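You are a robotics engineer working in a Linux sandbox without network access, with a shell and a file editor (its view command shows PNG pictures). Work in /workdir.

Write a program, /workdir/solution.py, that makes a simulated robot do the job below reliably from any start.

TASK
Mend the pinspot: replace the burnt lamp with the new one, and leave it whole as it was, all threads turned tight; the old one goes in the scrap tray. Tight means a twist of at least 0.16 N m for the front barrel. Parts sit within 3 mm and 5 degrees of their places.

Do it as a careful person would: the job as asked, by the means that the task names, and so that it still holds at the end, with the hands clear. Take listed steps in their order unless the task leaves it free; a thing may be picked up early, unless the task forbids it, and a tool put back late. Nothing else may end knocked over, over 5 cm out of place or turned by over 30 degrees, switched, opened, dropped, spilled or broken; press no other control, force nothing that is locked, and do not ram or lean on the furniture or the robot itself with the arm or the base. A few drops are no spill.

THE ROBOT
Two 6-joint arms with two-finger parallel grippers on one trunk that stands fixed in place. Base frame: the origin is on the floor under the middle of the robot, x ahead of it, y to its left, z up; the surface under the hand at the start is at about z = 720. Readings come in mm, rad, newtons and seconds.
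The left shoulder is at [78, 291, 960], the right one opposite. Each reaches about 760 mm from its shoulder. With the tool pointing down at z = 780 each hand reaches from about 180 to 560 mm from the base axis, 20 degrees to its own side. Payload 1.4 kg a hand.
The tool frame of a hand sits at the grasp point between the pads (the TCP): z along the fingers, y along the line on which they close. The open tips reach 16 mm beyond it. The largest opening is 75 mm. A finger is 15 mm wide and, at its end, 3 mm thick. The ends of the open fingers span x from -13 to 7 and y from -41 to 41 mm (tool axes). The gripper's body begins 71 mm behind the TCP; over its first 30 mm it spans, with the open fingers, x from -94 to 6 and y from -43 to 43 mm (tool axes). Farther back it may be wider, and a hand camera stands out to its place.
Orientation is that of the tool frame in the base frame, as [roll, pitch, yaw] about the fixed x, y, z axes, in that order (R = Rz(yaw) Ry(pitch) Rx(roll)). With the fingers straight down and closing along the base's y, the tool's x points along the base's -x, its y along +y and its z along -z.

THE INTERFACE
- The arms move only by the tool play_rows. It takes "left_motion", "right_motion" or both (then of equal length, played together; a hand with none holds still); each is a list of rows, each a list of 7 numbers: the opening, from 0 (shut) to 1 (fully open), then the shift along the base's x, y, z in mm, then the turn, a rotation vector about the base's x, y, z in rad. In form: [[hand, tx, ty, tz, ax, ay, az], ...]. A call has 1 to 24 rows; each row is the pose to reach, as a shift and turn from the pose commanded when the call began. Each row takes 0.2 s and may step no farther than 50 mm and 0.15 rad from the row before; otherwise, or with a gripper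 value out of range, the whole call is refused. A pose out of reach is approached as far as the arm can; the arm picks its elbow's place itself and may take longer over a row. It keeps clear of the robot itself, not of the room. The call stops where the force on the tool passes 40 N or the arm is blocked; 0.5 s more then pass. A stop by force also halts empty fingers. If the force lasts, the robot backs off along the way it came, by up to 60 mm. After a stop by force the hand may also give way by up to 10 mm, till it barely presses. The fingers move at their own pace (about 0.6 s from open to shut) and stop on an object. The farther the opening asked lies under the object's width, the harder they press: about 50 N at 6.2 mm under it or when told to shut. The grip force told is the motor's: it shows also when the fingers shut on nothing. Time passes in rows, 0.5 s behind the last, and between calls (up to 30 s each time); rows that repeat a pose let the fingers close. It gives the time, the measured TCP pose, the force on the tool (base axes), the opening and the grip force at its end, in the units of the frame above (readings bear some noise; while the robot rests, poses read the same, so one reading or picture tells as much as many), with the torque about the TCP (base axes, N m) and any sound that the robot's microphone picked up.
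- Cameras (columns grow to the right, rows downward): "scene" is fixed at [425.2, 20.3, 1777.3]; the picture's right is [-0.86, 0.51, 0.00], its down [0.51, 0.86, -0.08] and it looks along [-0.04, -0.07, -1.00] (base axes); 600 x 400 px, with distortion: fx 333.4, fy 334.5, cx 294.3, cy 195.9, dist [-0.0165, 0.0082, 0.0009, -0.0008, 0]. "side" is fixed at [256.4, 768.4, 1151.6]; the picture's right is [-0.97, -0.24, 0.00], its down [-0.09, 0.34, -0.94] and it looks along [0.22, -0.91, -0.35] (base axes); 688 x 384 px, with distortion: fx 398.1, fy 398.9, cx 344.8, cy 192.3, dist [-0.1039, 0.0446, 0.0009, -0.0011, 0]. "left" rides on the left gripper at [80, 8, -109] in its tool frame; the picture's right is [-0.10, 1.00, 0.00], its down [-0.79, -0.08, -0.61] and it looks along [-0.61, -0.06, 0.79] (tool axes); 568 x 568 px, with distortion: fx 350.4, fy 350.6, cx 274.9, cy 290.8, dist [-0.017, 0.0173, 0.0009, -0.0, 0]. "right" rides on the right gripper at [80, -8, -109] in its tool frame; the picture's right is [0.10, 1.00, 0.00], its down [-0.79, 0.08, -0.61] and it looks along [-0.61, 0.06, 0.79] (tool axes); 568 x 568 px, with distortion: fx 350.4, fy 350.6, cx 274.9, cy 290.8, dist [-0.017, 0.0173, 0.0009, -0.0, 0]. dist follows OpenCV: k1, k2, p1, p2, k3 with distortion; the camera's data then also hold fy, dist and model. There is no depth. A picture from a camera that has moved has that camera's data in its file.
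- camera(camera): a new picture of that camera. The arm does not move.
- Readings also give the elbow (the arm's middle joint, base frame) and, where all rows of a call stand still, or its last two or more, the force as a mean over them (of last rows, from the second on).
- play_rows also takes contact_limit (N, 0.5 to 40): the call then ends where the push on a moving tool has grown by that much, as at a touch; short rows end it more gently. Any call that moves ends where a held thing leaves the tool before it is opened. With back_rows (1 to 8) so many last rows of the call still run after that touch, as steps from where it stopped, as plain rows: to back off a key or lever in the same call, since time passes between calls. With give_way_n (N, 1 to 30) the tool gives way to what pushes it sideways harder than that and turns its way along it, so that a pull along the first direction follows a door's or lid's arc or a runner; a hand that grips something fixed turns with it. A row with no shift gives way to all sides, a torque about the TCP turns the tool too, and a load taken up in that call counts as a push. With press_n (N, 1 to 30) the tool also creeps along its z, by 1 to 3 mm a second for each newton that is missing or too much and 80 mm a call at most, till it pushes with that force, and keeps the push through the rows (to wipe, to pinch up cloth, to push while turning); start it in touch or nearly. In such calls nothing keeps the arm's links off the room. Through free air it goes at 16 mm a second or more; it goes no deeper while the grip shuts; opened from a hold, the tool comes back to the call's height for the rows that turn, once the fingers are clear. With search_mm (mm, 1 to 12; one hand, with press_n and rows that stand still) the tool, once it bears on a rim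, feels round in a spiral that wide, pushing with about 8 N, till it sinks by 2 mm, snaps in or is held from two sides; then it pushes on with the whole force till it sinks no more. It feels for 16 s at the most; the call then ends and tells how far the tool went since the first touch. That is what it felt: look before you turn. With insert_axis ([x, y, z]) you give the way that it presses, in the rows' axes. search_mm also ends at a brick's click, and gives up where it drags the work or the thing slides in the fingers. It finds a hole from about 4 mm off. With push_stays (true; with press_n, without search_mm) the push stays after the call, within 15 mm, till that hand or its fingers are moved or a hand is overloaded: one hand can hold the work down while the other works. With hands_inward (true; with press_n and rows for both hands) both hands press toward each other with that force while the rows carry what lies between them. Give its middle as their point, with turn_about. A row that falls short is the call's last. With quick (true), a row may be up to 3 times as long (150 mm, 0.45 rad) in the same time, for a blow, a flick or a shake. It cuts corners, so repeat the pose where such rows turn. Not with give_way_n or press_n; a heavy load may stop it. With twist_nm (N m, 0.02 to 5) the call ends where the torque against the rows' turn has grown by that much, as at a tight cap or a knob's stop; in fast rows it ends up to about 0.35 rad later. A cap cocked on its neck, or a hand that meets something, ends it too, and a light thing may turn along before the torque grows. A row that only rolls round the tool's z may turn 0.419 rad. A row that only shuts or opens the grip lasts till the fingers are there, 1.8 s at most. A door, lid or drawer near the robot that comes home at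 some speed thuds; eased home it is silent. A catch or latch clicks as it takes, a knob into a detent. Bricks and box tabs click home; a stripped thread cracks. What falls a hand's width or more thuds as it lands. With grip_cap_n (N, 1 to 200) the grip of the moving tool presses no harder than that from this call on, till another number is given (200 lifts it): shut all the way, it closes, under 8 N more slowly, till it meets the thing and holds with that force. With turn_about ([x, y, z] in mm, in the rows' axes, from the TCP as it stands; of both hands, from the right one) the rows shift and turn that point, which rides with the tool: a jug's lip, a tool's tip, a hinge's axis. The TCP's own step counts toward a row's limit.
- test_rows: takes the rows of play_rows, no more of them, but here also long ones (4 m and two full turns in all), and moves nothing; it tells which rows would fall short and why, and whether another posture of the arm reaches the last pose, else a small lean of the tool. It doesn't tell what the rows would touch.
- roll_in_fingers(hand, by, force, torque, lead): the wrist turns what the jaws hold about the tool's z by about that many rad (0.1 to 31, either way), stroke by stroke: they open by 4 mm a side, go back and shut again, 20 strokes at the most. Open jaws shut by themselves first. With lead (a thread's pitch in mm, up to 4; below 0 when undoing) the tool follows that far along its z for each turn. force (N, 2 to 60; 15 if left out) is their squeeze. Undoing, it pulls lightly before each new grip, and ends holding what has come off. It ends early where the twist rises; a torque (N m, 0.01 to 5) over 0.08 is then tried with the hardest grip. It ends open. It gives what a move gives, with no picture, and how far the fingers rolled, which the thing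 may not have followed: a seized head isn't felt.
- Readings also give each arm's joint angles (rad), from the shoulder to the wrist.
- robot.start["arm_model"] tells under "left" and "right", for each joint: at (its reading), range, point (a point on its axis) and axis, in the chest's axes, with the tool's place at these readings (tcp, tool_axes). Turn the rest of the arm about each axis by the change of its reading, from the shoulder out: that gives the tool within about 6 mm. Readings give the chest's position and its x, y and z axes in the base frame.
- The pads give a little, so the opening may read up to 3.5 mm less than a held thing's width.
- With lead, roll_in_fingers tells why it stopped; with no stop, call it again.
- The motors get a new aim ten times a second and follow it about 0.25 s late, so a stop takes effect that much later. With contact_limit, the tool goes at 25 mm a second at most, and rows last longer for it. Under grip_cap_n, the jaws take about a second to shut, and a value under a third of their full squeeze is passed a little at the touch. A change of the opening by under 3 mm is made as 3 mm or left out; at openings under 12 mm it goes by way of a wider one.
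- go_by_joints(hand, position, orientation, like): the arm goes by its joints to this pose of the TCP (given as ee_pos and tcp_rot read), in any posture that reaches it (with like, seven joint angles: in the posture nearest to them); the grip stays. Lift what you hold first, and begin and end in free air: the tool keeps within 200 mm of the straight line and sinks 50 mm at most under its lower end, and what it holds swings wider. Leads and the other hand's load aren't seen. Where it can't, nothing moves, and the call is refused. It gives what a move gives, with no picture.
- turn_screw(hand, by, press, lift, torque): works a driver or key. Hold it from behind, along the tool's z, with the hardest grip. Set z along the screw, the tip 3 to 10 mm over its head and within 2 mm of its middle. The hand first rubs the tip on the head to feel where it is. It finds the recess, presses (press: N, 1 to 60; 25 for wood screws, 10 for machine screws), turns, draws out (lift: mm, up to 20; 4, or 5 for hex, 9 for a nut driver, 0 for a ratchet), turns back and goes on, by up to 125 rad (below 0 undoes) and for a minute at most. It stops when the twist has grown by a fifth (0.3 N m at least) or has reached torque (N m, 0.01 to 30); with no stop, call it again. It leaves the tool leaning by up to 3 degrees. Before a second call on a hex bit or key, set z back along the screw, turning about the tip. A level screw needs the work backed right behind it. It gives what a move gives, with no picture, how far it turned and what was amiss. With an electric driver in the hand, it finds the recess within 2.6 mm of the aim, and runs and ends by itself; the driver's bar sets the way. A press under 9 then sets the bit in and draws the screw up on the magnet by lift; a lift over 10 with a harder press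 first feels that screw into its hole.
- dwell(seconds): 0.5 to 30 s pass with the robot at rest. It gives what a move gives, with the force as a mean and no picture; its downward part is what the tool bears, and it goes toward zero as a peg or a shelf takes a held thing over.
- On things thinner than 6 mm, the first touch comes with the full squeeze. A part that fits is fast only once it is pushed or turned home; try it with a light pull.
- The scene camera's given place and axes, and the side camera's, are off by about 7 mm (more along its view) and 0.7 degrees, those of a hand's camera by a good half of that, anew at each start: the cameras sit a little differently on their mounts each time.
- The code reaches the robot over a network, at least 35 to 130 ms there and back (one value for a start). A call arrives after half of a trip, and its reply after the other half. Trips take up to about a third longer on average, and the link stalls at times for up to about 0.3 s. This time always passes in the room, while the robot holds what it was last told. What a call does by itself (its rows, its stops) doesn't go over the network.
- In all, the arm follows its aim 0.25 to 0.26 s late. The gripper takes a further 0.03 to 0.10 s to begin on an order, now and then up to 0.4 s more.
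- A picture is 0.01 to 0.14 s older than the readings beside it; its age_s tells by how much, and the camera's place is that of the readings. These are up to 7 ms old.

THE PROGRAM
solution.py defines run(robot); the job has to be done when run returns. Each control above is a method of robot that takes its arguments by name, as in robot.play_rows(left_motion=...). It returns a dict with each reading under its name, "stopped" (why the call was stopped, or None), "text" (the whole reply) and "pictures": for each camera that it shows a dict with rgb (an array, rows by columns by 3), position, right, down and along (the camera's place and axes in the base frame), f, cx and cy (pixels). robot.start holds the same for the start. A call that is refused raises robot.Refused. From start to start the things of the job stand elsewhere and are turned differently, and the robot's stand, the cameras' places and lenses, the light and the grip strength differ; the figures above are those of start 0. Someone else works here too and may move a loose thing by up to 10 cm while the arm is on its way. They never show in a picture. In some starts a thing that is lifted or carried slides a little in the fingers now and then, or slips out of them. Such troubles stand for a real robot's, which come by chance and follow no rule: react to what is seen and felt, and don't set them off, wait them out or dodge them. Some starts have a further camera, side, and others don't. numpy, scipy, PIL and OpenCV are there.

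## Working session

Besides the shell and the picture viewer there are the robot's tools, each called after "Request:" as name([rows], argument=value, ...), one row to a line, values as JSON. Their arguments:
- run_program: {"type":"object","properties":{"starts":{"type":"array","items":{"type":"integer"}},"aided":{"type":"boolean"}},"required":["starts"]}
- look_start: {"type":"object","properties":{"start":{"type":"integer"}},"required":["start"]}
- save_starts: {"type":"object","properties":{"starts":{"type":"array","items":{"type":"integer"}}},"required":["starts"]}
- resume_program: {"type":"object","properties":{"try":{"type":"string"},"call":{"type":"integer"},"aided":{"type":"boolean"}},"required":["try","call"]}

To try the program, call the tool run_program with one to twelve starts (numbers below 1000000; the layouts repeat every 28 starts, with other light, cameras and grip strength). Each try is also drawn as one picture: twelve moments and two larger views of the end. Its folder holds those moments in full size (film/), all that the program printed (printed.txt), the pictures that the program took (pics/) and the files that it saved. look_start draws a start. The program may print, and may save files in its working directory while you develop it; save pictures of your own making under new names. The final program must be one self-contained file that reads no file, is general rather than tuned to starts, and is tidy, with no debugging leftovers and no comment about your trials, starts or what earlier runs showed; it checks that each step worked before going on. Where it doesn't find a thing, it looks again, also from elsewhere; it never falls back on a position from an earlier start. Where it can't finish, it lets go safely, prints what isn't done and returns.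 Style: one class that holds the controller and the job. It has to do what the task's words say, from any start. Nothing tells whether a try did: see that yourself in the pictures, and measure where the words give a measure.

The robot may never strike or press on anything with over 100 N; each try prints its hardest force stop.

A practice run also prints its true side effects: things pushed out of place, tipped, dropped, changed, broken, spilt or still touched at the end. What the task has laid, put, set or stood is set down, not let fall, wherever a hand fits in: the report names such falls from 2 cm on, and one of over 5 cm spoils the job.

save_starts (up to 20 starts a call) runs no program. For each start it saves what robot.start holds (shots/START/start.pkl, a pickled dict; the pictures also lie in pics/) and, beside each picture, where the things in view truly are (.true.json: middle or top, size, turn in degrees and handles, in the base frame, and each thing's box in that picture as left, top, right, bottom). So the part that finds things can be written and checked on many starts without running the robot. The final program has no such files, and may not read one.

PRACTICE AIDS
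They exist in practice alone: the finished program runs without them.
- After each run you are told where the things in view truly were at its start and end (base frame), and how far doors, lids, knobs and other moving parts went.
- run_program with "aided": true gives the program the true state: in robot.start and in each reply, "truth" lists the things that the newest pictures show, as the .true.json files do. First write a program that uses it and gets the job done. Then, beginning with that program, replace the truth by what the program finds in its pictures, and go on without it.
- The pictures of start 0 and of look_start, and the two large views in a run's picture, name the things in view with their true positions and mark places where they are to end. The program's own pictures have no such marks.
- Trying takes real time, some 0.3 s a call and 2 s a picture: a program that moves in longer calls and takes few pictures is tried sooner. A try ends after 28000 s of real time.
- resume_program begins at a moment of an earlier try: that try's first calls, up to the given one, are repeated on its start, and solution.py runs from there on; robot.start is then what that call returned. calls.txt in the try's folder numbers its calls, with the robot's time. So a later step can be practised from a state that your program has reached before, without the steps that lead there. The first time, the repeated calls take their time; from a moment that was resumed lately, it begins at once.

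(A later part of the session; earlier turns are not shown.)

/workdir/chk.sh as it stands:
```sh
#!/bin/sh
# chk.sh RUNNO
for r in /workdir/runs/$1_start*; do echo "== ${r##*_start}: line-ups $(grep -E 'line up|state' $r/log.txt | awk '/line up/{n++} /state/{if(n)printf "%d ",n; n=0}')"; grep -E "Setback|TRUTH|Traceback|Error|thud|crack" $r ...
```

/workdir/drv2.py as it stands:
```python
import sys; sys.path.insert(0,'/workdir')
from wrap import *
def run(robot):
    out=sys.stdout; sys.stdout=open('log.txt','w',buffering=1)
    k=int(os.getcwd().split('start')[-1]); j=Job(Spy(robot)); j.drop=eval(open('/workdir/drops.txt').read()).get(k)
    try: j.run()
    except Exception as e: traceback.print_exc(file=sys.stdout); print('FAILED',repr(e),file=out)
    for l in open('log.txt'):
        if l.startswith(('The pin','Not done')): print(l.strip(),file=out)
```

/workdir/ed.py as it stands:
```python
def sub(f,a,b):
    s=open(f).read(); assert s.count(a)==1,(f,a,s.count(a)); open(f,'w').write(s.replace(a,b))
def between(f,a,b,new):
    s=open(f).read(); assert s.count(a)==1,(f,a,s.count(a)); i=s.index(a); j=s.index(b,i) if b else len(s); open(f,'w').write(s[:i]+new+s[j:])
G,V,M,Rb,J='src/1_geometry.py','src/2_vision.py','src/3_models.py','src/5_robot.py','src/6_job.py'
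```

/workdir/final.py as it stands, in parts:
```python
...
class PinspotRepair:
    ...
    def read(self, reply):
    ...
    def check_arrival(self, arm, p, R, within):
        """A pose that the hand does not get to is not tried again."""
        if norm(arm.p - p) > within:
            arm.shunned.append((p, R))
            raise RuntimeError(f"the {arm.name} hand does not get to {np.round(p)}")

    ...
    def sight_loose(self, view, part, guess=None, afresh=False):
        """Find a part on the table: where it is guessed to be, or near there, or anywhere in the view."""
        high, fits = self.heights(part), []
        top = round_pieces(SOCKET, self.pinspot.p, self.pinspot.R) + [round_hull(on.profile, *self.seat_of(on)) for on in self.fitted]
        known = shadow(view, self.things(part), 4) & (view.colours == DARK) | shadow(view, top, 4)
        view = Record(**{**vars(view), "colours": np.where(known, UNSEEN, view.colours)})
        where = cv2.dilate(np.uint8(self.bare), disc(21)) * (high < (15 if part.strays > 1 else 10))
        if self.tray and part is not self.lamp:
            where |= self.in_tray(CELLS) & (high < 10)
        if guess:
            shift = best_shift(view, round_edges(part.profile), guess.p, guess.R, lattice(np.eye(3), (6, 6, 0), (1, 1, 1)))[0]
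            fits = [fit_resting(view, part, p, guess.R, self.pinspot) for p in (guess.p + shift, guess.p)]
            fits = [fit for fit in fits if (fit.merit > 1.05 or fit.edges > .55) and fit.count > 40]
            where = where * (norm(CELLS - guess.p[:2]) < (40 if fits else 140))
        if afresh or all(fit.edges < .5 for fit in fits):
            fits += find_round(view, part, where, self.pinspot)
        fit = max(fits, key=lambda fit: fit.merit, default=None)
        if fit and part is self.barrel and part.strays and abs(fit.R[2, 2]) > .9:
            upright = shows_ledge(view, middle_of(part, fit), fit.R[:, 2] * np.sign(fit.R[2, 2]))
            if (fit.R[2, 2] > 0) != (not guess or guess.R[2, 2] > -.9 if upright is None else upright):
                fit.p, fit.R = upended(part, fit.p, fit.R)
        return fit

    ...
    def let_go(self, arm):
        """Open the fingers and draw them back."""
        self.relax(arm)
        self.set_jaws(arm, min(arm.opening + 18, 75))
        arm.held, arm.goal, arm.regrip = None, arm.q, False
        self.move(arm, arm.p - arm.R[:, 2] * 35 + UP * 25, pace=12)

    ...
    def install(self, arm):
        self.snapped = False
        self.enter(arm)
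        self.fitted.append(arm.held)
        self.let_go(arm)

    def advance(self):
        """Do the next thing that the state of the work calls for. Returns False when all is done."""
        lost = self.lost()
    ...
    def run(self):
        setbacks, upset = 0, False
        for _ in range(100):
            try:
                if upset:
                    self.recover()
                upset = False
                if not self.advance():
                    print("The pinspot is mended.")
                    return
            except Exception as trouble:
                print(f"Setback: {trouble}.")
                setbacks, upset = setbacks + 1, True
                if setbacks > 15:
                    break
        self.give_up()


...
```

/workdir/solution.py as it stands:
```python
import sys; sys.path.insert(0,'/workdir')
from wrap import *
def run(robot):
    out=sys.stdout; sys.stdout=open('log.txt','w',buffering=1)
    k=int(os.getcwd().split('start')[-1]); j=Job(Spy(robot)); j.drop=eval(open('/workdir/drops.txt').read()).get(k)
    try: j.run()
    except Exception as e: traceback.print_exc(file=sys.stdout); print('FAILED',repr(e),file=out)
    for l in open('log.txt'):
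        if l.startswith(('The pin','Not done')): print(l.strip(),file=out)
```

Request:
run_program(starts=[146,147,148,151,152,153,154,155,156,157], aided=true)

```text
start 146: the program ran to its end; ended at 1213 s after 574 calls; force stops 0; side effects: none; picture: runs/081_start146/film.png
truly, at the start (base frame, mm): amber filter lens middle [505.0, -70.0, 848.0], turned -90.0 degrees; new lamp middle [396.0, 46.0, 734.0], turned -113.0 degrees; front barrel middle [505.0, -70.0, 826.0], turned -90.0 degrees; scrap tray top [452.0, -355.0, 724.0], turned -91.0 degrees; pinspot body middle [505.0, -70.0, 758.0], turned -90.0 degrees; lamp block middle [477.0, 256.0, 729.0], turned -90.0 degrees; scrap tray middle [452.0, -355.0, 736.0], turned -91.0 degrees
truly, at the end (base frame, mm): lens tube middle [504.0, -70.0, 817.0], turned -46.0 degrees; amber filter lens middle [504.0, -70.0, 848.0], turned 146.0 degrees; new lamp middle [505.0, -70.0, 804.0], turned 115.0 degrees; front barrel middle [505.0, -70.0, 826.0], turned -47.0 degrees; burnt lamp middle [454.0, -356.0, 738.0], turned -176.0 degrees; scrap tray top [452.0, -355.0, 724.0], turned -91.0 degrees; scrap tray middle [452.0, -355.0, 736.0], turned -91.0 degrees; lamp block middle [477.0, 256.0, 729.0], turned -90.0 degrees
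The pinspot is mended.

start 147: the program ran to its end; ended at 1228 s after 607 calls; force stops 0; side effects: none; picture: runs/081_start147/film.png
truly, at the start (base frame, mm): amber filter lens middle [505.0, 30.0, 848.0], turned -90.0 degrees; new lamp middle [495.0, 205.0, 734.0], turned -145.0 degrees; front barrel middle [505.0, 30.0, 826.0], turned -90.0 degrees; scrap tray top [400.0, -177.0, 724.0], turned -86.0 degrees; pinspot body middle [505.0, 30.0, 758.0], turned -90.0 degrees; scrap tray middle [400.0, -177.0, 736.0], turned -86.0 degrees; lamp block middle [517.0, 294.0, 729.0], turned -99.0 degrees
truly, at the end (base frame, mm): lens tube middle [506.0, 30.0, 817.0], turned -160.0 degrees; amber filter lens middle [506.0, 30.0, 848.0], turned -160.0 degrees; new lamp middle [505.0, 30.0, 804.0], turned 125.0 degrees; front barrel middle [505.0, 30.0, 826.0], turned 169.0 degrees; burnt lamp middle [395.0, -188.0, 738.0], turned -46.0 degrees; scrap tray top [399.0, -177.0, 724.0], turned -86.0 degrees; scrap tray middle [399.0, -177.0, 736.0], turned -86.0 degrees; lamp block middle [517.0, 294.0, 729.0], turned -99.0 degrees
The pinspot is mended.

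start 148: the program ran to its end; ended at 1039 s after 492 calls; force stops 0; side effects: none; picture: runs/081_start148/film.png
truly, at the start (base frame, mm): amber filter lens middle [455.0, 30.0, 848.0], turned -90.0 degrees; new lamp middle [618.0, 90.0, 734.0], turned -52.0 degrees; front barrel middle [455.0, 30.0, 826.0], turned -90.0 degrees; scrap tray top [460.0, -256.0, 724.0], turned -82.0 degrees; pinspot body middle [455.0, 30.0, 758.0], turned -90.0 degrees; scrap tray middle [460.0, -256.0, 736.0], turned -82.0 degrees; lamp block middle [595.0, 304.0, 729.0], turned -106.0 degrees
truly, at the end (base frame, mm): lens tube middle [454.0, 30.0, 817.0], turned -63.0 degrees; amber filter lens middle [454.0, 31.0, 848.0], turned -64.0 degrees; new lamp middle [455.0, 30.0, 804.0], turned -134.0 degrees; front barrel middle [455.0, 30.0, 826.0], turned -124.0 degrees; burnt lamp middle [458.0, -245.0, 738.0], turned 166.0 degrees; scrap tray top [460.0, -255.0, 724.0], turned -83.0 degrees; scrap tray middle [460.0, -255.0, 736.0], turned -83.0 degrees; lamp block middle [595.0, 304.0, 729.0], turned -106.0 degrees
The pinspot is mended.

start 151: the program ran to its end; ended at 987 s after 483 calls; force stops 0; side effects: none; picture: runs/081_start151/film.png
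truly, at the start (base frame, mm): amber filter lens middle [505.0, -70.0, 848.0], turned -90.0 degrees; new lamp middle [455.0, 43.0, 733.0], turned -106.0 degrees; front barrel middle [505.0, -70.0, 826.0], turned -90.0 degrees; scrap tray top [441.0, -392.0, 724.0], turned -61.0 degrees; scrap tray middle [441.0, -392.0, 736.0], turned -61.0 degrees; pinspot body middle [505.0, -70.0, 758.0], turned -90.0 degrees; lamp block middle [504.0, 214.0, 729.0], turned -99.0 degrees
truly, at the end (base frame, mm): amber filter lens middle [504.0, -70.0, 848.0], turned -89.0 degrees; new lamp middle [505.0, -70.0, 804.0], turned 127.0 degrees; front barrel middle [505.0, -70.0, 826.0], turned -74.0 degrees; burnt lamp middle [440.0, -388.0, 738.0], turned 179.0 degrees; scrap tray top [441.0, -392.0, 724.0], turned -61.0 degrees; scrap tray middle [441.0, -392.0, 736.0], turned -61.0 degrees; lamp block middle [504.0, 214.0, 729.0], turned -99.0 degrees
The pinspot is mended.

start 152: the program ran to its end; ended at 1028 s after 492 calls; force stops 0; side effects: ps burnt was dropped, not set down; picture: runs/081_start152/film.png
truly, at the start (base frame, mm): amber filter lens middle [505.0, 30.0, 848.0], turned -90.0 degrees; new lamp middle [619.0, 159.0, 733.0], turned -23.0 degrees; front barrel middle [505.0, 30.0, 826.0], turned -90.0 degrees; scrap tray top [525.0, -307.0, 724.0], turned -82.0 degrees; pinspot body middle [505.0, 30.0, 758.0], turned -90.0 degrees; lamp block middle [513.0, 312.0, 729.0], turned -102.0 degrees; scrap tray middle [525.0, -307.0, 736.0], turned -82.0 degrees
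truly, at the end (base frame, mm): lens tube middle [505.0, 30.0, 817.0], turned -97.0 degrees; amber filter lens middle [505.0, 31.0, 848.0], turned -96.0 degrees; new lamp middle [505.0, 30.0, 804.0], turned 122.0 degrees; front barrel middle [505.0, 30.0, 826.0], turned -133.0 degrees; burnt lamp middle [526.0, -307.0, 738.0], turned -104.0 degrees; scrap tray top [525.0, -307.0, 724.0], turned -82.0 degrees; lamp block middle [513.0, 312.0, 729.0], turned -102.0 degrees; scrap tray middle [525.0, -307.0, 736.0], turned -82.0 degrees
The pinspot is mended.

start 153: the program ran to its end; ended at 1093 s after 535 calls; force stops 0; side effects: none; picture: runs/081_start153/film.png
truly, at the start (base frame, mm): amber filter lens middle [505.0, -70.0, 848.0], turned -90.0 degrees; new lamp middle [377.0, 82.0, 734.0], turned -5.0 degrees; front barrel middle [505.0, -70.0, 826.0], turned -90.0 degrees; scrap tray top [450.0, -357.0, 724.0], turned -88.0 degrees; scrap tray middle [450.0, -357.0, 736.0], turned -88.0 degrees; pinspot body middle [505.0, -70.0, 758.0], turned -90.0 degrees
truly, at the end (base frame, mm): amber filter lens middle [505.0, -70.0, 848.0], turned -92.0 degrees; new lamp middle [505.0, -70.0, 804.0], turned 127.0 degrees; front barrel middle [505.0, -70.0, 826.0], turned 74.0 degrees; burnt lamp middle [450.0, -356.0, 738.0], turned -175.0 degrees; scrap tray top [450.0, -357.0, 724.0], turned -88.0 degrees; scrap tray middle [450.0, -357.0, 736.0], turned -88.0 degrees
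The pinspot is mended.

start 154: the program ran to its end; ended at 1030 s after 509 calls; force stops 0; side effects: none; picture: runs/081_start154/film.png
truly, at the start (base frame, mm): amber filter lens middle [405.0, 30.0, 848.0], turned -90.0 degrees; new lamp middle [407.0, 350.0, 733.0], turned 129.0 degrees; front barrel middle [405.0, 30.0, 826.0], turned -90.0 degrees; scrap tray top [347.0, -256.0, 724.0], turned -100.0 degrees; lamp block middle [330.0, 243.0, 729.0], turned -114.0 degrees; scrap tray middle [347.0, -256.0, 736.0], turned -100.0 degrees; pinspot body middle [405.0, 30.0, 758.0], turned -90.0 degrees; pinspot leaflet middle [683.0, -55.0, 853.0], turned -95.0 degrees
truly, at the end (base frame, mm): lens tube middle [404.0, 30.0, 817.0], turned -92.0 degrees; amber filter lens middle [404.0, 30.0, 848.0], turned -91.0 degrees; new lamp middle [405.0, 30.0, 804.0], turned 133.0 degrees; front barrel middle [405.0, 30.0, 826.0], turned -121.0 degrees; burnt lamp middle [349.0, -258.0, 738.0], turned 166.0 degrees; scrap tray top [347.0, -256.0, 724.0], turned -100.0 degrees; lamp block middle [330.0, 243.0, 729.0], turned -114.0 degrees; scrap tray middle [347.0, -256.0, 736.0], turned -100.0 degrees
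The pinspot is mended.

start 155: the program ran to its end; ended at 1325 s after 576 calls; force stops 0; side effects: ps barrel on the floor; picture: runs/081_start155/film.png
truly, at the start (base frame, mm): amber filter lens middle [505.0, 30.0, 848.0], turned -90.0 degrees; new lamp middle [525.0, 167.0, 734.0], turned 132.0 degrees; front barrel middle [505.0, 30.0, 826.0], turned -90.0 degrees; scrap tray top [471.0, -205.0, 724.0], turned -105.0 degrees; pinspot body middle [505.0, 30.0, 758.0], turned -90.0 degrees; scrap tray middle [471.0, -205.0, 736.0], turned -105.0 degrees
truly, at the end (base frame, mm): lens tube middle [506.0, 31.0, 817.0], turned -91.0 degrees; amber filter lens middle [506.0, 31.0, 848.0], turned -89.0 degrees; new lamp middle [525.0, 167.0, 734.0], turned 132.0 degrees; front barrel middle [369.0, -108.0, 28.0], turned -101.0 degrees; scrap tray top [471.0, -205.0, 724.0], turned -105.0 degrees; scrap tray middle [471.0, -205.0, 736.0], turned -105.0 degrees
Not done: taking the burnt lamp out, scrapping it, plugging the new lamp in, putting tube and lens back, screwing the front barrel on tight.

start 156: the program ran to its end; ended at 1011 s after 502 calls; force stops 0; side effects: none; picture: runs/081_start156/film.png
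truly, at the start (base frame, mm): amber filter lens middle [455.0, -20.0, 848.0], turned -90.0 degrees; new lamp middle [509.0, 201.0, 734.0], turned 162.0 degrees; front barrel middle [455.0, -20.0, 826.0], turned -90.0 degrees; scrap tray top [500.0, -230.0, 724.0], turned -123.0 degrees; pinspot body middle [455.0, -20.0, 758.0], turned -90.0 degrees; lamp block middle [422.0, 317.0, 729.0], turned -90.0 degrees; scrap tray middle [500.0, -230.0, 736.0], turned -123.0 degrees
truly, at the end (base frame, mm): lens tube middle [455.0, -21.0, 817.0], turned -97.0 degrees; amber filter lens middle [455.0, -21.0, 848.0], turned -98.0 degrees; new lamp middle [455.0, -20.0, 804.0], turned 149.0 degrees; front barrel middle [455.0, -20.0, 826.0], turned -67.0 degrees; burnt lamp middle [506.0, -238.0, 738.0], turned -43.0 degrees; scrap tray top [500.0, -230.0, 724.0], turned -123.0 degrees; lamp block middle [422.0, 317.0, 729.0], turned -90.0 degrees; scrap tray middle [500.0, -230.0, 736.0], turned -123.0 degrees
The pinspot is mended.

start 157: the program ran to its end; ended at 1461 s after 671 calls; force stops 0; side effects: ps barrel on the floor; picture: runs/081_start157/film.png
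truly, at the start (base frame, mm): amber filter lens middle [505.0, 30.0, 848.0], turned -90.0 degrees; new lamp middle [584.0, 153.0, 734.0], turned -142.0 degrees; front barrel middle [505.0, 30.0, 826.0], turned -90.0 degrees; scrap tray top [506.0, -167.0, 724.0], turned -105.0 degrees; pinspot body middle [505.0, 30.0, 758.0], turned -90.0 degrees; scrap tray middle [506.0, -167.0, 736.0], turned -105.0 degrees; lamp block middle [513.0, 337.0, 729.0], turned -72.0 degrees
truly, at the end (base frame, mm): lens tube middle [506.0, 31.0, 817.0], turned -88.0 degrees; amber filter lens middle [507.0, 31.0, 848.0], turned -87.0 degrees; new lamp middle [505.0, 30.0, 804.0], turned 158.0 degrees; front barrel middle [710.0, -195.0, 28.0], turned -133.0 degrees; burnt lamp middle [510.0, -181.0, 738.0], turned -30.0 degrees; scrap tray top [516.0, -173.0, 724.0], turned -111.0 degrees; lamp block middle [513.0, 337.0, 729.0], turned -72.0 degrees; scrap tray middle [516.0, -173.0, 736.0], turned -111.0 degrees
Not done: screwing the front barrel on tight.
```

```bash
cd /workdir; cmp solution.py drv2.py && echo "solution.py is the dev driver (not final)"; ls runs | tail -3; ./chk.sh 081 5; echo; grep -v "lower\|line up\|restroke\|unplug\| pull\|plug " runs/081_start152/log.txt | sed -n '/PRACTICE/,$p' | head -24 | cut -c1-200
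```

```text
solution.py is the dev driver (not final)
081_start155
081_start156
081_start157
== 146: line-ups 3 2 2 2 
      1      168 heard thud
      1 Setback: the tube with the lens slipped out of the fingers.
      2 Setback: the filter lens is nowhere in sight.
== 147: line-ups 3 2 2 
      1      174 heard thud
      1 Setback: the front barrel slipped out of the fingers.
      1 Setback: the right hand does not get to [524.  24. 885.].
      3 Setback: the right arm does not reach round the pinspot.
== 148: line-ups 2 2 2 
      1      330 heard thud
      1 Setback: the front barrel slipped out of the fingers.
      1 Setback: the right arm does not reach the pinspot.
== 151: line-ups 3 2 2 
      1      249 heard thud
      1 Setback: the new lamp slipped out of the fingers.
== 152: line-ups 3 2 2 
      1      217 heard thud
      1 Setback: the burnt lamp slipped out of the fingers.
== 153: line-ups 3 2 2 
      1 Setback: the front barrel slipped out of the fingers.
      1       335 TRUTH front barrel [392.0, -199.0, 748.0] -> [381.0, -202.0, 748.0] tilt 90
== 154: line-ups 3 2 2 
      1      320 heard thud
      1 Setback: the front barrel slipped out of the fingers.
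      1       336 TRUTH front barrel [286.0, -61.0, 773.0] -> [292.0, -62.0, 766.0] tilt 180
      1       345 TRUTH front barrel [499.0, -260.0, 748.0] -> [508.0, -260.0, 747.0] tilt 90
== 155: line-ups 
      1      169 heard thud
      1      170 heard thud, thud
      1 Setback: the front barrel slipped out of the fingers.
     15 Setback: the front barrel is nowhere in sight.
== 156: line-ups 3 2 2 
      1      247 heard thud
      1 Setback: the new lamp slipped out of the fingers.
== 157: line-ups 2 2 
      1       328 TRUTH scrap tray [506.0, -167.0, 736.0] -> [516.0, -173.0, 736.0] tilt 0
      1      329 heard thud, thud, thud
      1 Setback: the front barrel slipped out of the fingers.
     15 Setback: the front barrel is nowhere in sight.

[216 t461 c35] PRACTICE DROP at [ 514.8 -307.4  896.6]
     217 heard thud
[220 t469 c35] 
Setback: the burnt lamp slipped out of the fingers.
[223 t475 c35]   fell back? 0.16 12 -2.7 0.41
[225 t479 c38]   loose burnt lamp None
[227 t485 c41]   loose burnt lamp (array([ 634.8, -258.1,  729.1]), array([0.9, 0.3, 0.2]), 0.7, np.float64(1.14))
[229 t493 c43]   loose burnt lamp (array([ 640.9, -251.8,  730.3]), array([0.9, 0.3, 0.2]), 0.79, np.float64(1.48))
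[229 t493 c43] state [] held [None, None] scrapped False tight False
[231 t498 c43]   loose burnt lamp (array([ 640.9, -252.7,  731.7]), array([0.9, 0.3, 0.2]), 0.8, np.float64(1.4))
[238 t510 c44]   at grip [1.  0.  1.1]
[240 t514 c44] state [] held [None, 'burnt lamp'] scrapped False tight False
[244 t524 c45]   grasp 0.86 [39.   0.9 -8.4] [-54.6  -0.9  17.4] 
[246 t530 c45]   at spot [ 0.3 -0.2 -0.7]
[250 t534 c45]   loose burnt lamp (array([ 517.8, -313.8,  735.6]), array([1. , 0.1, 0.2]), 0.83, np.float64(1.54))
[252 t538 c46]   loose burnt lamp (array([ 516.8, -313.9,  732.9]), array([1. , 0.1, 0.2]), 0.85, np.float64(1.53))
[252 t538 c46]   scrapped (array([ 494.3, -315.4,  727.1]), np.float64(1.53)) True
[252 t538 c46] state [] held [None, None] scrapped True tight False
[255 t548 c47]   loose new lamp (array([621.5, 152.1, 724.5]), array([-0.9,  0.3,  0.3]), 0.59, np.float64(1.44))
[260 t557 c47]   at grip [ 1.7 -0.6  1.4]
[262 t561 c47] state [] held ['new lamp', None] scrapped True tight False
[265 t569 c48]   grasp 0.92 [-19.8   0.3  37.4] [ 29.    0.2 -49.4] SLID
[267 t575 c48]   at spot [-0.7  0.5 -3.2]
[271 t580 c48]   loose new lamp (array([434.4, 188. , 732.1]), array([0.3, 0.9, 0.3]), 0.91, np.float64(1.81))
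```

```bash
cd /workdir; cp fallback_072.py solution.py; rm -rf src_ctx11; cp -r src src_ctx11; grep -v "lower\|line up\|unplug\|plug " runs/081_start147/log.txt | sed -n '/PRACTICE/,$p' | tail -75 | cut -c1-190
```

```text
[406 t855 c63] state ['new lamp', 'tube with the lens'] held [None, 'front barrel'] scrapped True tight False
[409 t862 c64]   grasp 0.69 [48.1 -0.3 33.8] [-49.2   0.3 -29.3] 
[411 t868 c64]   at spot [2.5 2.6 1.2]
[415 t873 c64]   loose front barrel (array([390.3, -29.8, 766.4]), array([ 0., -0.,  1.]), 0.83, np.float64(1.32))
[417 t878 c65]   loose front barrel (array([388.5, -30.6, 765.9]), array([ 0., -0.,  1.]), 0.92, np.float64(1.65))
[417 t878 c65] state ['new lamp', 'tube with the lens'] held [None, None] scrapped True tight False
[419 t882 c66]   loose front barrel (array([390.6, -31.1, 765.4]), array([ 0., -0.,  1.]), 0.9, np.float64(1.52))
[424 t892 c66]   at grip [0.6 0.7 0.4]
[426 t896 c66] state ['new lamp', 'tube with the lens'] held [None, 'front barrel'] scrapped True tight False
[428 t903 c68]   grasp 0.81 [30.9  0.1 49.8] [-30.3   0.1 -48.6] 
[428 t903 c68]   below 0.84 -0.0
[430 t905 c68]   grasp 0.88 [30.9  0.1 49.7] [-30.3   0.1 -48.6] 
[430 t905 c68]   below 0.69 0.0
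[449 t939 c68] state ['new lamp', 'tube with the lens', 'front barrel'] held [None, None] scrapped True tight False
[450 t939 c68] BEFORE [508.0, 29.0, 836.0] 171.0 -90.0
[458 t952 c69]   at grip [ 0.1  1.3 -1.3]
[459 t954 c69] 
Setback: the right arm does not reach round the pinspot.
[466 t963 c70] BEFORE [508.0, 29.0, 836.0] 170.0 -90.0
[477 t980 c70]   at grip [ 1.3  1.  -0.8]
[478 t982 c70] 
Setback: the right arm does not reach round the pinspot.
[485 t991 c71] BEFORE [507.0, 29.0, 836.0] 169.0 -90.0
[493 t1004 c71]   at grip [-0.2 -0.5 -3.3]
[494 t1006 c71] 
Setback: the right arm does not reach round the pinspot.
[501 t1015 c72] BEFORE [505.0, 30.0, 832.0] 169.0 -90.0
[507 t1026 c72]   at grip [ 0.3  0.4 -2.5]
[512 t1033 c72]   restroke (array([-0.7, -0.1,  0.6]), 0.73, 106)
[515 t1041 c72]   stroke [-2.  -2.1  0.7] [-8.  1.  5.] 55.1 None
[519 t1048 c73]   restroke (array([ 0.1, -0.1, -0.1]), 0.77, 117)
[521 t1054 c73]   stroke [1.6 0.8 2.4] [-23.  20.   7.] 54.0 None
[525 t1061 c73]   restroke (array([0.1, 0.3, 0.1]), 0.74, 111)
[527 t1069 c73]   stroke [-2.5 -0.5  2.7] [-7.  9.  5.] 55.1 None
[531 t1075 c73]   restroke (array([ 0.1, -0.5,  0. ]), 0.79, 118)
[534 t1084 c73]   stroke [ 0.7 -0.1  2.5] [-10.   1.   4.] 55.4 None
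[538 t1091 c73]   restroke (array([-0.3,  0.2, -0. ]), 0.79, 110)
[541 t1099 c73]   stroke [-4.6 -4.4  1. ] [17. -6.  6.] 54.4 None
[545 t1106 c74]   restroke (array([ 0.4, -0.1,  0.1]), 0.79, 120)
[547 t1113 c74]   stroke [-3.1 -2.3  1.4] [-9.  8.  6.] 54.7 None
[551 t1120 c74]   restroke (array([-0.2,  0.2,  0. ]), 0.76, 115)
[553 t1128 c74]   stroke [ 0.4 -0.1  2.3] [12.  4.  8.] 55.4 None
[557 t1135 c74]   restroke (array([-0. ,  0.1, -0.2]), 0.77, 117)
[559 t1142 c74]   stroke [-2.4 -2.4  2.2] [ 8. -5.  1.] 55.1 None
[563 t1148 c74]   restroke (array([ 0.1, -0.2,  0.3]), 0.79, 117)
[566 t1157 c74]   stroke [-3.6 -2.   2.1] [-21.  -3.   5.] 54.0 None
[570 t1164 c74]   restroke (array([-0.2, -0.1, -0. ]), 0.78, 119)
[572 t1171 c74]   stroke [-3.7 -3.1  1.7] [1. 1. 2.] 55.1 None
[576 t1178 c75]   restroke (array([ 0.2, -0.1, -0.2]), 0.79, 119)
[579 t1185 c75]   stroke [-1.5 -0.5  3.7] [-16.  -4.  13.] 55.4 None
[581 t1187 c75]   tighten 1043 [ -3. -10.   8.] 55.4
[582 t1189 c75]   tighten 1047 [-8.  1.  7.] 55.4
[583 t1191 c75]   tighten 1051 [-24.   3.   7.] 55.4
[584 t1192 c75]   tighten 1055 [-5.  0.  5.] 55.4
[585 t1194 c75]   tighten 1059 [-13.  -7.   7.] 55.4
[586 t1195 c75]   tighten 1063 [-17.  10.  10.] 55.4
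[587 t1197 c75]   tighten 1067 [ 12. -14.  12.] 55.4
[588 t1198 c75]   tighten 1071 [ 14. -10.  18.] 55.4
[589 t1200 c75]   tighten 1072 [ 0. 15. 20.] 55.4
[590 t1201 c75]   tighten 1074 [ 7. 16. 17.] 55.4
[591 t1203 c75]   tighten 1075 [-6. 15. 20.] 55.4
[592 t1204 c75]   tighten 1077 [ 18. -11.  21.] 55.4
[593 t1205 c75]   tighten 1078 [-8. 20. 26.] 55.4
[594 t1207 c75]   tighten 1080 [12. 12. 26.] 55.4
[595 t1208 c75]   tighten 1081 [ 6. 12. 27.] 55.4
[596 t1210 c75]   tighten 1083 [ 3. 20. 26.] 55.4
[597 t1211 c75]   tighten 1084 [ 24. -14.  33.] 55.4
[598 t1212 c75]   tighten 1086 [ 21. -18.  36.] 55.4
[599 t1214 c75]   tighten 1087 [ 4.  1. 32.] 55.4
[600 t1215 c75]   tighten 1089 [ 0.  9. 28.] 55.4
[601 t1216 c75]   tighten 1090 [37. -9. 60.] 55.4
[605 t1221 c75] AFTER [505.0, 30.0, 826.0] 169.0 -90.0
[605 t1221 c75] state ['new lamp', 'tube with the lens', 'front barrel'] held [None, None] scrapped True tight True
[607 t1228 c75] state ['new lamp', 'tube with the lens', 'front barrel'] held [None, None] scrapped True tight True
The pinspot is mended.
```

```bash
cd /workdir; grep -B8 -A6 "does not get to" runs/081_start147/log.txt | cut -c1-190; echo ------; grep -B8 -A8 "does not reach the pinspot" runs/081_start148/log.txt | cut -c1-190; echo ------; grep -h "Setback" runs/07[2-9]_start*/log.txt runs/07[34]_start*/printed.txt | sed 's/\[.*\]//' | sort | uniq -c | sort -rn | head -20
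```

```text
     291 heard snap
[291 t607 c49]   plug 16.0 56.9 [-2.3  1.7 15.9] 33.1 True
[294 t614 c49] state ['new lamp'] held [None, None] scrapped True tight False
[297 t623 c49]   loose tube with the lens (array([ 554.4, -136.8,  753.2]), array([ 0., -0.,  1.]), 0.81, np.float64(1.6))
[300 t630 c49]   at grip [-0.5  0.7 -1.9]
[302 t635 c49] state ['new lamp'] held [None, 'tube with the lens'] scrapped True tight False
[303 t640 c50]   missed by 42
[303 t640 c50] 
Setback: the right hand does not get to [524.  24. 885.].
[308 t649 c51]   grasp 0.86 [11.3 -0.1 21.5] [-24.3   0.4 -51.9] 
[310 t655 c51]   at spot [1.5 0.7 0.4]
[314 t660 c51]   loose tube with the lens (array([ 556.9, -136.8,  754.1]), array([ 0., -0.,  1.]), 0.69, np.float64(1.45))
[314 t660 c51] state ['new lamp'] held [None, None] scrapped True tight False
[316 t664 c52]   loose tube with the lens (array([ 556.5, -135.1,  752. ]), array([0., 0., 1.]), 0.62, np.float64(1.22))
[320 t672 c52]   at grip [ 0.2  0.2 -1.9]
------
[336 t722 c49]   fell back? 0.13 17 7.1 0.04
[338 t725 c50]   loose front barrel (array([372.5, -70.4, 773. ]), array([ 0.1,  0.2, -1. ]), 0.59, np.float64(0.99))
[340 t729 c50]   loose front barrel (array([370.6, -67.6, 772.3]), array([-0.1, -0.2,  1. ]), 0.8, np.float64(1.17))
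[340 t729 c50] state ['new lamp', 'tube with the lens'] held [None, None] scrapped True tight False
[342 t733 c51]   loose front barrel (array([372.8, -67.6, 770.9]), array([-0.1, -0.2,  1. ]), 0.85, np.float64(1.28))
[347 t742 c51]   at grip [0.6 0.8 0.4]
[349 t746 c51] state ['new lamp', 'tube with the lens'] held [None, 'front barrel'] scrapped True tight False
[349 t746 c51] 
Setback: the right arm does not reach the pinspot.
[354 t756 c52]   grasp 0.82 [12.   1.7 58.5] [-10.4  -1.5 -56.3] 
[356 t762 c53]   at spot [-0.6 -0.6 -0.8]
[360 t768 c53]   loose front barrel (array([ 329.4, -117.6,  765.4]), array([-0.,  0.,  1.]), 0.85, np.float64(1.64))
[362 t770 c53]   loose front barrel (array([ 329.2, -117.8,  765.1]), array([-0.,  0.,  1.]), 0.88, np.float64(1.72))
[362 t770 c53] state ['new lamp', 'tube with the lens'] held [None, None] scrapped True tight False
[364 t774 c54]   loose front barrel (array([ 330.2, -117.9,  765.3]), array([0., 0., 1.]), 0.83, np.float64(1.55))
[370 t784 c54]   at grip [ 0.6 -0.2 -0.3]
[372 t789 c54] state ['new lamp', 'tube with the lens'] held [None, 'front barrel'] scrapped True tight False
------
     25 Setback: the lens tube is nowhere in sight.
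      9 Setback: the lens tube is not where it was.
      8 Setback: the lens tube slipped out from under the lens.
      6 Setback: the left hand finds no way to grip the lens tube.
      5 Setback: the right hand finds no way to grip the lens tube.
      3 Setback: the fingers did not close on the filter lens.
      2 Setback: the right hand does not get to .
      2 Setback: the fingers did not close on the new lamp.
      1 Setback: the tube with the lens is not where it was.
      1 Setback: the right arm was stopped in row 9 (right hand): the held thing left the tool; the commanded pose is now the measured one.
      1 Setback: the right arm was stopped in row 10 (right hand): the held thing left the tool; the commanded pose is now the measured one.
      1 Setback: the left arm does not reach .
      1 Setback: the front barrel is not where it was.
```

```bash
cd /workdir; cat > e7.py <<'E'
from ed import *
sub(J,'''        self.fitted.append(arm.held)
        self.let_go(arm)

    def advance''','''        self.fitted.append(arm.held)
        arm.shunned.clear()
        self.let_go(arm)

    def advance''')
sub(J,'''        setbacks, upset = 0, False
''','''        setbacks, upset = [], False
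''')
sub(J,'''                setbacks, upset = setbacks + 1, True
                if setbacks > 15:
''','''                if str(trouble) in setbacks[-1:]:  # the poses given up on may be what blocks the way
                    self.working.shunned.clear()
                setbacks, upset = setbacks + [str(trouble)], True
                if len(setbacks) > 15:
''')
sub(Rb,'"""A pose that the hand does not get to is not tried again."""','"""A pose that the hand does not get to is shunned for a while."""')
sub(J,'''            if (fit.R[2, 2] > 0) != (not guess or guess.R[2, 2] > -.9 if upright is None else upright):
''','''            if upright is None:
                upright = not guess or guess.R[2, 2] > -.9
            if upright != (fit.R[2, 2] > 0):
''')
E
python3 e7.py; cat build.sh; ./build.sh; python3 -m pyflakes final.py 2>&1 | head; python3 -c "import ast;ast.parse(open('final.py').read())"; wc -l final.py; grep -n "say(\|open(\|pickle\|truth\|__import__" final.py; sed -n 1,40p final.py; tail -24 final.py; cp final.py solution.py; cp final.py cand_082.py
```

```text
#!/bin/sh
cd /workdir && cat src/[0-9]*.py > core.py && grep -v 'self\.say(' core.py > final.py && python3 -c "import final"
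python3.13: No module named pyflakes
1746 final.py
"""Mend the pinspot: open it, change the lamp, close it again.

The motors' readings are off by degrees, so each arm first calibrates its hand camera on its own
fingers and its joints on the pinspot. From then on every part is placed by fitting its outline in
the hand camera's pictures, on the table as well as in the fingers. Lengths are in mm.
"""
from heapq import nlargest
from itertools import chain, product
from operator import itemgetter
from types import SimpleNamespace as Record

import cv2
import numpy as np
from scipy.ndimage import binary_fill_holes, map_coordinates
from scipy.optimize import least_squares
from scipy.spatial.transform import Rotation

DEG = np.pi / 180
X, Y, UP = np.eye(3)
TABLE = 720.0
TIGHT = 0.16  # N m
THREAD = 6 * np.pi  # how far the barrel turns on its thread
STIFFNESS = np.array([80e3, 80e3, 80e3, 10e3, 10e3, 10e3])  # of the joints, in N mm a radian
FORWARD, SIDEWAYS = (0, 25, -25, 50, -50), (-90, 90, -75, 75, -105, 105)  # turns of the hand from the way its arm points
JOINTS = [0, 1, 3, 4, 5, 6]  # the third of the seven readings belongs to no joint


# ---------------------------------------------------------------- rotations and arm kinematics

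def norm(v):
    return np.linalg.norm(v, axis=-1)


def unit(v):
    return v / np.maximum(norm(v), 1e-12)[..., None]


def cross(a, b):
    return a[..., [1, 2, 0]] * b[..., [2, 0, 1]] - a[..., [2, 0, 1]] * b[..., [1, 2, 0]]

        print("Not done: " + ", ".join(task for task, done in tasks.items() if not done) + ".")

    def run(self):
        setbacks, upset = [], False
        for _ in range(100):
            try:
                if upset:
                    self.recover()
                upset = False
                if not self.advance():
                    print("The pinspot is mended.")
                    return
            except Exception as trouble:
                print(f"Setback: {trouble}.")
                if str(trouble) in setbacks[-1:]:  # the poses given up on may be what blocks the way
                    self.working.shunned.clear()
                setbacks, upset = setbacks + [str(trouble)], True
                if len(setbacks) > 15:
                    break
        self.give_up()


def run(robot):
    PinspotRepair(robot).run()
```

Request:
run_program(starts=[168,169,170,171,172,173,174,175,176,177,178,179])

```text
start 168: the program ran to its end; ended at 908 s after 440 calls; force stops 0; side effects: none; picture: runs/082_start168/film.png
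truly, at the start (base frame, mm): amber filter lens middle [405.0, 30.0, 848.0], turned -90.0 degrees; new lamp middle [422.0, 278.0, 734.0], turned -62.0 degrees; front barrel middle [405.0, 30.0, 826.0], turned -90.0 degrees; scrap tray top [408.0, -300.0, 724.0], turned -52.0 degrees; pinspot body middle [405.0, 30.0, 758.0], turned -90.0 degrees; lamp block middle [326.0, 314.0, 729.0], turned -77.0 degrees; scrap tray middle [408.0, -300.0, 736.0], turned -52.0 degrees
truly, at the end (base frame, mm): lens tube middle [404.0, 31.0, 817.0], turned -92.0 degrees; amber filter lens middle [404.0, 31.0, 848.0], turned -99.0 degrees; new lamp middle [405.0, 30.0, 804.0], turned 153.0 degrees; front barrel middle [405.0, 30.0, 826.0], turned -79.0 degrees; burnt lamp middle [405.0, -290.0, 737.0], turned -177.0 degrees; scrap tray top [409.0, -300.0, 724.0], turned -52.0 degrees; lamp block middle [326.0, 314.0, 729.0], turned -77.0 degrees; scrap tray middle [409.0, -300.0, 736.0], turned -52.0 degrees
The pinspot is mended.

start 169: the program ran to its end; ended at 1067 s after 528 calls; force stops 0; side effects: none; picture: runs/082_start169/film.png
truly, at the start (base frame, mm): amber filter lens middle [455.0, -20.0, 848.0], turned -90.0 degrees; new lamp middle [438.0, 264.0, 733.0], turned 97.0 degrees; front barrel middle [455.0, -20.0, 826.0], turned -90.0 degrees; scrap tray top [390.0, -321.0, 724.0], turned -61.0 degrees; lamp block middle [398.0, 225.0, 729.0], turned -118.0 degrees; scrap tray middle [390.0, -321.0, 736.0], turned -61.0 degrees; pinspot body middle [455.0, -20.0, 758.0], turned -90.0 degrees; pinspot leaflet middle [679.0, -52.0, 853.0], turned -94.0 degrees
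truly, at the end (base frame, mm): amber filter lens middle [455.0, -19.0, 848.0], turned -98.0 degrees; new lamp middle [455.0, -20.0, 804.0], turned 134.0 degrees; front barrel middle [455.0, -20.0, 826.0], turned -68.0 degrees; burnt lamp middle [391.0, -317.0, 738.0], turned -176.0 degrees; scrap tray top [390.0, -321.0, 724.0], turned -61.0 degrees; scrap tray middle [390.0, -321.0, 736.0], turned -61.0 degrees; lamp block middle [391.0, 222.0, 729.0], turned -118.0 degrees
Setback: the fingers did not close on the new lamp.
Setback: the fingers did not close on the new lamp.
Setback: the fingers did not close on the new lamp.
Setback: the new lamp does not keep its place.
The pinspot is mended.

start 170: the program ran to its end; ended at 929 s after 467 calls; force stops 0; side effects: none; picture: runs/082_start170/film.png
truly, at the start (base frame, mm): amber filter lens middle [455.0, -20.0, 848.0], turned -90.0 degrees; new lamp middle [523.0, 154.0, 734.0], turned 116.0 degrees; front barrel middle [455.0, -20.0, 826.0], turned -90.0 degrees; scrap tray top [459.0, -298.0, 724.0], turned -62.0 degrees; lamp block middle [383.0, 156.0, 729.0], turned -62.0 degrees; pinspot body middle [455.0, -20.0, 758.0], turned -90.0 degrees; scrap tray middle [459.0, -298.0, 736.0], turned -62.0 degrees
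truly, at the end (base frame, mm): lens tube middle [454.0, -20.0, 817.0], turned -98.0 degrees; amber filter lens middle [454.0, -19.0, 848.0], turned -98.0 degrees; new lamp middle [455.0, -20.0, 804.0], turned 143.0 degrees; front barrel middle [455.0, -20.0, 826.0], turned -69.0 degrees; burnt lamp middle [455.0, -308.0, 738.0], turned -52.0 degrees; scrap tray top [459.0, -298.0, 724.0], turned -62.0 degrees; scrap tray middle [459.0, -298.0, 736.0], turned -62.0 degrees; lamp block middle [383.0, 156.0, 729.0], turned -62.0 degrees
The pinspot is mended.

start 171: the program ran to its end; ended at 1070 s after 516 calls; force stops 0; side effects: none; picture: runs/082_start171/film.png
truly, at the start (base frame, mm): amber filter lens middle [455.0, -20.0, 848.0], turned -90.0 degrees; new lamp middle [574.0, 183.0, 733.0], turned -162.0 degrees; front barrel middle [455.0, -20.0, 826.0], turned -90.0 degrees; scrap tray top [347.0, -197.0, 724.0], turned -93.0 degrees; scrap tray middle [347.0, -197.0, 736.0], turned -93.0 degrees; lamp block middle [490.0, 154.0, 729.0], turned -90.0 degrees; pinspot body middle [455.0, -20.0, 758.0], turned -90.0 degrees
truly, at the end (base frame, mm): lens tube middle [454.0, -27.0, 817.0], turned -72.0 degrees; amber filter lens middle [454.0, -27.0, 848.0], turned -74.0 degrees; new lamp middle [455.0, -27.0, 804.0], turned 95.0 degrees; front barrel middle [455.0, -27.0, 826.0], turned 47.0 degrees; burnt lamp middle [353.0, -211.0, 737.0], turned -19.0 degrees; scrap tray top [347.0, -197.0, 724.0], turned -93.0 degrees; scrap tray middle [347.0, -197.0, 736.0], turned -93.0 degrees; lamp block middle [490.0, 154.0, 729.0], turned -90.0 degrees
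Setback: the right arm was stopped in row 15 (right hand): the held thing left the tool; the commanded pose is now the measured one.
Setback: the pinspot is not where it was.
The pinspot is mended.

start 172: the program ran to its end; ended at 1035 s after 510 calls; force stops 0; side effects: none; picture: runs/082_start172/film.png
truly, at the start (base frame, mm): amber filter lens middle [355.0, 30.0, 848.0], turned -90.0 degrees; new lamp middle [411.0, 350.0, 734.0], turned 86.0 degrees; front barrel middle [355.0, 30.0, 826.0], turned -90.0 degrees; scrap tray top [283.0, -200.0, 724.0], turned -95.0 degrees; lamp block middle [280.0, 180.0, 729.0], turned -79.0 degrees; pinspot body middle [355.0, 30.0, 758.0], turned -90.0 degrees; scrap tray middle [283.0, -200.0, 736.0], turned -95.0 degrees; pinspot leaflet middle [577.0, 121.0, 853.0], turned -90.0 degrees
truly, at the end (base frame, mm): amber filter lens middle [356.0, 30.0, 848.0], turned -87.0 degrees; new lamp middle [355.0, 30.0, 804.0], turned 92.0 degrees; front barrel middle [355.0, 30.0, 826.0], turned -60.0 degrees; burnt lamp middle [282.0, -211.0, 738.0], turned -40.0 degrees; scrap tray top [283.0, -200.0, 724.0], turned -95.0 degrees; scrap tray middle [283.0, -200.0, 736.0], turned -95.0 degrees; lamp block middle [280.0, 180.0, 729.0], turned -79.0 degrees; pinspot body middle [355.0, 30.0, 758.0], turned -90.0 degrees
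Setback: the new lamp is not where it was.
Setback: the front barrel no longer sits well in the fingers.
The pinspot is mended.

start 173: the program ran to its end; ended at 1007 s after 496 calls; force stops 0; side effects: none; picture: runs/082_start173/film.png
truly, at the start (base frame, mm): amber filter lens middle [505.0, 30.0, 848.0], turned -90.0 degrees; new lamp middle [447.0, 225.0, 733.0], turned 120.0 degrees; front barrel middle [505.0, 30.0, 826.0], turned -90.0 degrees; scrap tray top [445.0, -190.0, 724.0], turned -113.0 degrees; scrap tray middle [445.0, -190.0, 736.0], turned -113.0 degrees; pinspot body middle [505.0, 30.0, 758.0], turned -90.0 degrees; lamp block middle [516.0, 350.0, 729.0], turned -121.0 degrees
truly, at the end (base frame, mm): lens tube middle [505.0, 30.0, 817.0], turned -99.0 degrees; amber filter lens middle [505.0, 30.0, 848.0], turned -102.0 degrees; new lamp middle [505.0, 30.0, 804.0], turned 148.0 degrees; front barrel middle [505.0, 30.0, 826.0], turned -71.0 degrees; burnt lamp middle [442.0, -207.0, 738.0], turned -36.0 degrees; scrap tray top [445.0, -190.0, 724.0], turned -113.0 degrees; lamp block middle [516.0, 350.0, 729.0], turned -121.0 degrees; scrap tray middle [445.0, -190.0, 736.0], turned -113.0 degrees
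Setback: the right arm was stopped in row 8 (right hand): the held thing left the tool; the commanded pose is now the measured one.
Setback: the pinspot is not where it was.
The pinspot is mended.

start 174: the program ran to its end; ended at 923 s after 451 calls; force stops 0; side effects: none; picture: runs/082_start174/film.png
truly, at the start (base frame, mm): amber filter lens middle [505.0, -70.0, 848.0], turned -90.0 degrees; new lamp middle [396.0, 46.0, 734.0], turned -113.0 degrees; front barrel middle [505.0, -70.0, 826.0], turned -90.0 degrees; scrap tray top [452.0, -355.0, 724.0], turned -91.0 degrees; scrap tray middle [452.0, -355.0, 736.0], turned -91.0 degrees; pinspot body middle [505.0, -70.0, 758.0], turned -90.0 degrees; lamp block middle [477.0, 256.0, 729.0], turned -90.0 degrees
truly, at the end (base frame, mm): lens tube middle [504.0, -70.0, 817.0], turned -87.0 degrees; amber filter lens middle [504.0, -70.0, 848.0], turned -87.0 degrees; new lamp middle [505.0, -70.0, 804.0], turned 114.0 degrees; front barrel middle [505.0, -70.0, 826.0], turned -40.0 degrees; burnt lamp middle [451.0, -353.0, 738.0], turned -174.0 degrees; scrap tray top [452.0, -355.0, 724.0], turned -91.0 degrees; scrap tray middle [452.0, -355.0, 736.0], turned -91.0 degrees; lamp block middle [477.0, 256.0, 729.0], turned -90.0 degrees
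The pinspot is mended.

start 175: the program ran to its end; ended at 1036 s after 484 calls; force stops 0; side effects: none; picture: runs/082_start175/film.png
truly, at the start (base frame, mm): amber filter lens middle [505.0, 30.0, 848.0], turned -90.0 degrees; new lamp middle [495.0, 205.0, 734.0], turned -145.0 degrees; front barrel middle [505.0, 30.0, 826.0], turned -90.0 degrees; scrap tray top [400.0, -177.0, 724.0], turned -86.0 degrees; scrap tray middle [400.0, -177.0, 736.0], turned -86.0 degrees; pinspot body middle [505.0, 30.0, 758.0], turned -90.0 degrees; lamp block middle [517.0, 294.0, 729.0], turned -99.0 degrees
truly, at the end (base frame, mm): lens tube middle [506.0, 30.0, 817.0], turned -96.0 degrees; amber filter lens middle [506.0, 30.0, 848.0], turned -99.0 degrees; new lamp middle [505.0, 30.0, 804.0], turned 51.0 degrees; front barrel middle [505.0, 30.0, 826.0], turned -96.0 degrees; burnt lamp middle [400.0, -176.0, 738.0], turned 179.0 degrees; scrap tray top [400.0, -177.0, 724.0], turned -86.0 degrees; scrap tray middle [400.0, -177.0, 736.0], turned -86.0 degrees; lamp block middle [517.0, 294.0, 729.0], turned -99.0 degrees
Setback: the new lamp is not where it was.
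The pinspot is mended.

start 176: the program ran to its end; ended at 957 s after 452 calls; force stops 0; side effects: none; picture: runs/082_start176/film.png
truly, at the start (base frame, mm): amber filter lens middle [455.0, 30.0, 848.0], turned -90.0 degrees; new lamp middle [618.0, 90.0, 734.0], turned -52.0 degrees; front barrel middle [455.0, 30.0, 826.0], turned -90.0 degrees; scrap tray top [460.0, -256.0, 724.0], turned -82.0 degrees; pinspot body middle [455.0, 30.0, 758.0], turned -90.0 degrees; scrap tray middle [460.0, -256.0, 736.0], turned -82.0 degrees; lamp block middle [595.0, 304.0, 729.0], turned -106.0 degrees
truly, at the end (base frame, mm): lens tube middle [455.0, 30.0, 817.0], turned -101.0 degrees; amber filter lens middle [454.0, 30.0, 848.0], turned -99.0 degrees; new lamp middle [455.0, 30.0, 804.0], turned -129.0 degrees; front barrel middle [455.0, 30.0, 826.0], turned -126.0 degrees; burnt lamp middle [455.0, -257.0, 738.0], turned -169.0 degrees; scrap tray top [460.0, -256.0, 724.0], turned -82.0 degrees; scrap tray middle [460.0, -256.0, 736.0], turned -82.0 degrees; lamp block middle [595.0, 304.0, 729.0], turned -106.0 degrees
The pinspot is mended.

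start 177: the program ran to its end; ended at 904 s after 454 calls; force stops 0; side effects: none; picture: runs/082_start177/film.png
truly, at the start (base frame, mm): amber filter lens middle [355.0, 30.0, 848.0], turned -90.0 degrees; new lamp middle [497.0, 179.0, 734.0], turned -151.0 degrees; front barrel middle [355.0, 30.0, 826.0], turned -90.0 degrees; scrap tray top [326.0, -274.0, 724.0], turned -113.0 degrees; pinspot body middle [355.0, 30.0, 758.0], turned -90.0 degrees; scrap tray middle [326.0, -274.0, 736.0], turned -113.0 degrees; lamp block middle [378.0, 349.0, 729.0], turned -110.0 degrees; pinspot leaflet middle [579.0, -105.0, 853.0], turned -82.0 degrees
truly, at the end (base frame, mm): amber filter lens middle [355.0, 30.0, 848.0], turned -93.0 degrees; new lamp middle [355.0, 30.0, 804.0], turned 129.0 degrees; front barrel middle [355.0, 30.0, 826.0], turned -67.0 degrees; burnt lamp middle [315.0, -279.0, 738.0], turned -122.0 degrees; scrap tray top [326.0, -274.0, 724.0], turned -113.0 degrees; scrap tray middle [326.0, -274.0, 736.0], turned -113.0 degrees; lamp block middle [378.0, 349.0, 729.0], turned -110.0 degrees; pinspot body middle [355.0, 30.0, 758.0], turned -90.0 degrees
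The pinspot is mended.

start 178: the program ran to its end; ended at 988 s after 472 calls; force stops 0; side effects: none; picture: runs/082_start178/film.png
truly, at the start (base frame, mm): amber filter lens middle [405.0, 30.0, 848.0], turned -90.0 degrees; new lamp middle [535.0, 275.0, 734.0], turned -20.0 degrees; front barrel middle [405.0, 30.0, 826.0], turned -90.0 degrees; scrap tray top [477.0, -284.0, 724.0], turned -80.0 degrees; pinspot body middle [405.0, 30.0, 758.0], turned -90.0 degrees; lamp block middle [436.0, 294.0, 729.0], turned -117.0 degrees; scrap tray middle [477.0, -284.0, 736.0], turned -80.0 degrees; pinspot leaflet middle [676.0, -25.0, 853.0], turned -86.0 degrees
truly, at the end (base frame, mm): lens tube middle [404.0, 29.0, 817.0], turned -92.0 degrees; amber filter lens middle [404.0, 30.0, 848.0], turned -92.0 degrees; new lamp middle [405.0, 30.0, 804.0], turned 160.0 degrees; front barrel middle [405.0, 30.0, 826.0], turned -76.0 degrees; burnt lamp middle [478.0, -267.0, 738.0], turned 158.0 degrees; scrap tray top [477.0, -284.0, 724.0], turned -80.0 degrees; lamp block middle [436.0, 294.0, 729.0], turned -117.0 degrees; scrap tray middle [477.0, -284.0, 736.0], turned -80.0 degrees
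The pinspot is mended.

start 179: the program ran to its end; ended at 1081 s after 513 calls; force stops 0; side effects: none; picture: runs/082_start179/film.png
truly, at the start (base frame, mm): amber filter lens middle [505.0, -70.0, 848.0], turned -90.0 degrees; new lamp middle [455.0, 43.0, 733.0], turned -106.0 degrees; front barrel middle [505.0, -70.0, 826.0], turned -90.0 degrees; scrap tray top [441.0, -392.0, 724.0], turned -61.0 degrees; pinspot body middle [505.0, -70.0, 758.0], turned -90.0 degrees; scrap tray middle [441.0, -392.0, 736.0], turned -61.0 degrees; lamp block middle [504.0, 214.0, 729.0], turned -99.0 degrees
truly, at the end (base frame, mm): lens tube middle [504.0, -71.0, 817.0], turned -91.0 degrees; amber filter lens middle [505.0, -71.0, 848.0], turned -90.0 degrees; new lamp middle [505.0, -70.0, 804.0], turned 128.0 degrees; front barrel middle [505.0, -70.0, 826.0], turned -71.0 degrees; burnt lamp middle [442.0, -392.0, 738.0], turned 179.0 degrees; scrap tray top [441.0, -392.0, 724.0], turned -61.0 degrees; scrap tray middle [441.0, -392.0, 736.0], turned -61.0 degrees; lamp block middle [504.0, 214.0, 729.0], turned -99.0 degrees
The pinspot is mended.
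```

```bash
cd /workdir; ls runs/082_start171; for s in 171 173; do echo == $s; n=$(grep -n "left the tool" runs/082_start$s/calls.txt | head -1 | cut -d: -f1); if [ -n "$n" ]; then sed -n "$((n-12)),$((n+22))p" runs/082_start$s/calls.txt | cut -c1-170; else head -5 runs/082_start$s/calls.txt | cut -c1-200; grep -n -i "stop" runs/082_start$s/calls.txt | head; fi; done
```

```text
calls.txt
film
film.png
pics
printed.txt
solution.py
== 171
1 3.2 s play_rows
2 6.5 s play_rows
3 6.5 s camera
4 8.7 s play_rows
5 8.8 s camera
== 173
1 3.5 s play_rows
2 6.7 s play_rows
3 6.8 s camera
4 8.8 s play_rows
5 8.9 s camera
```

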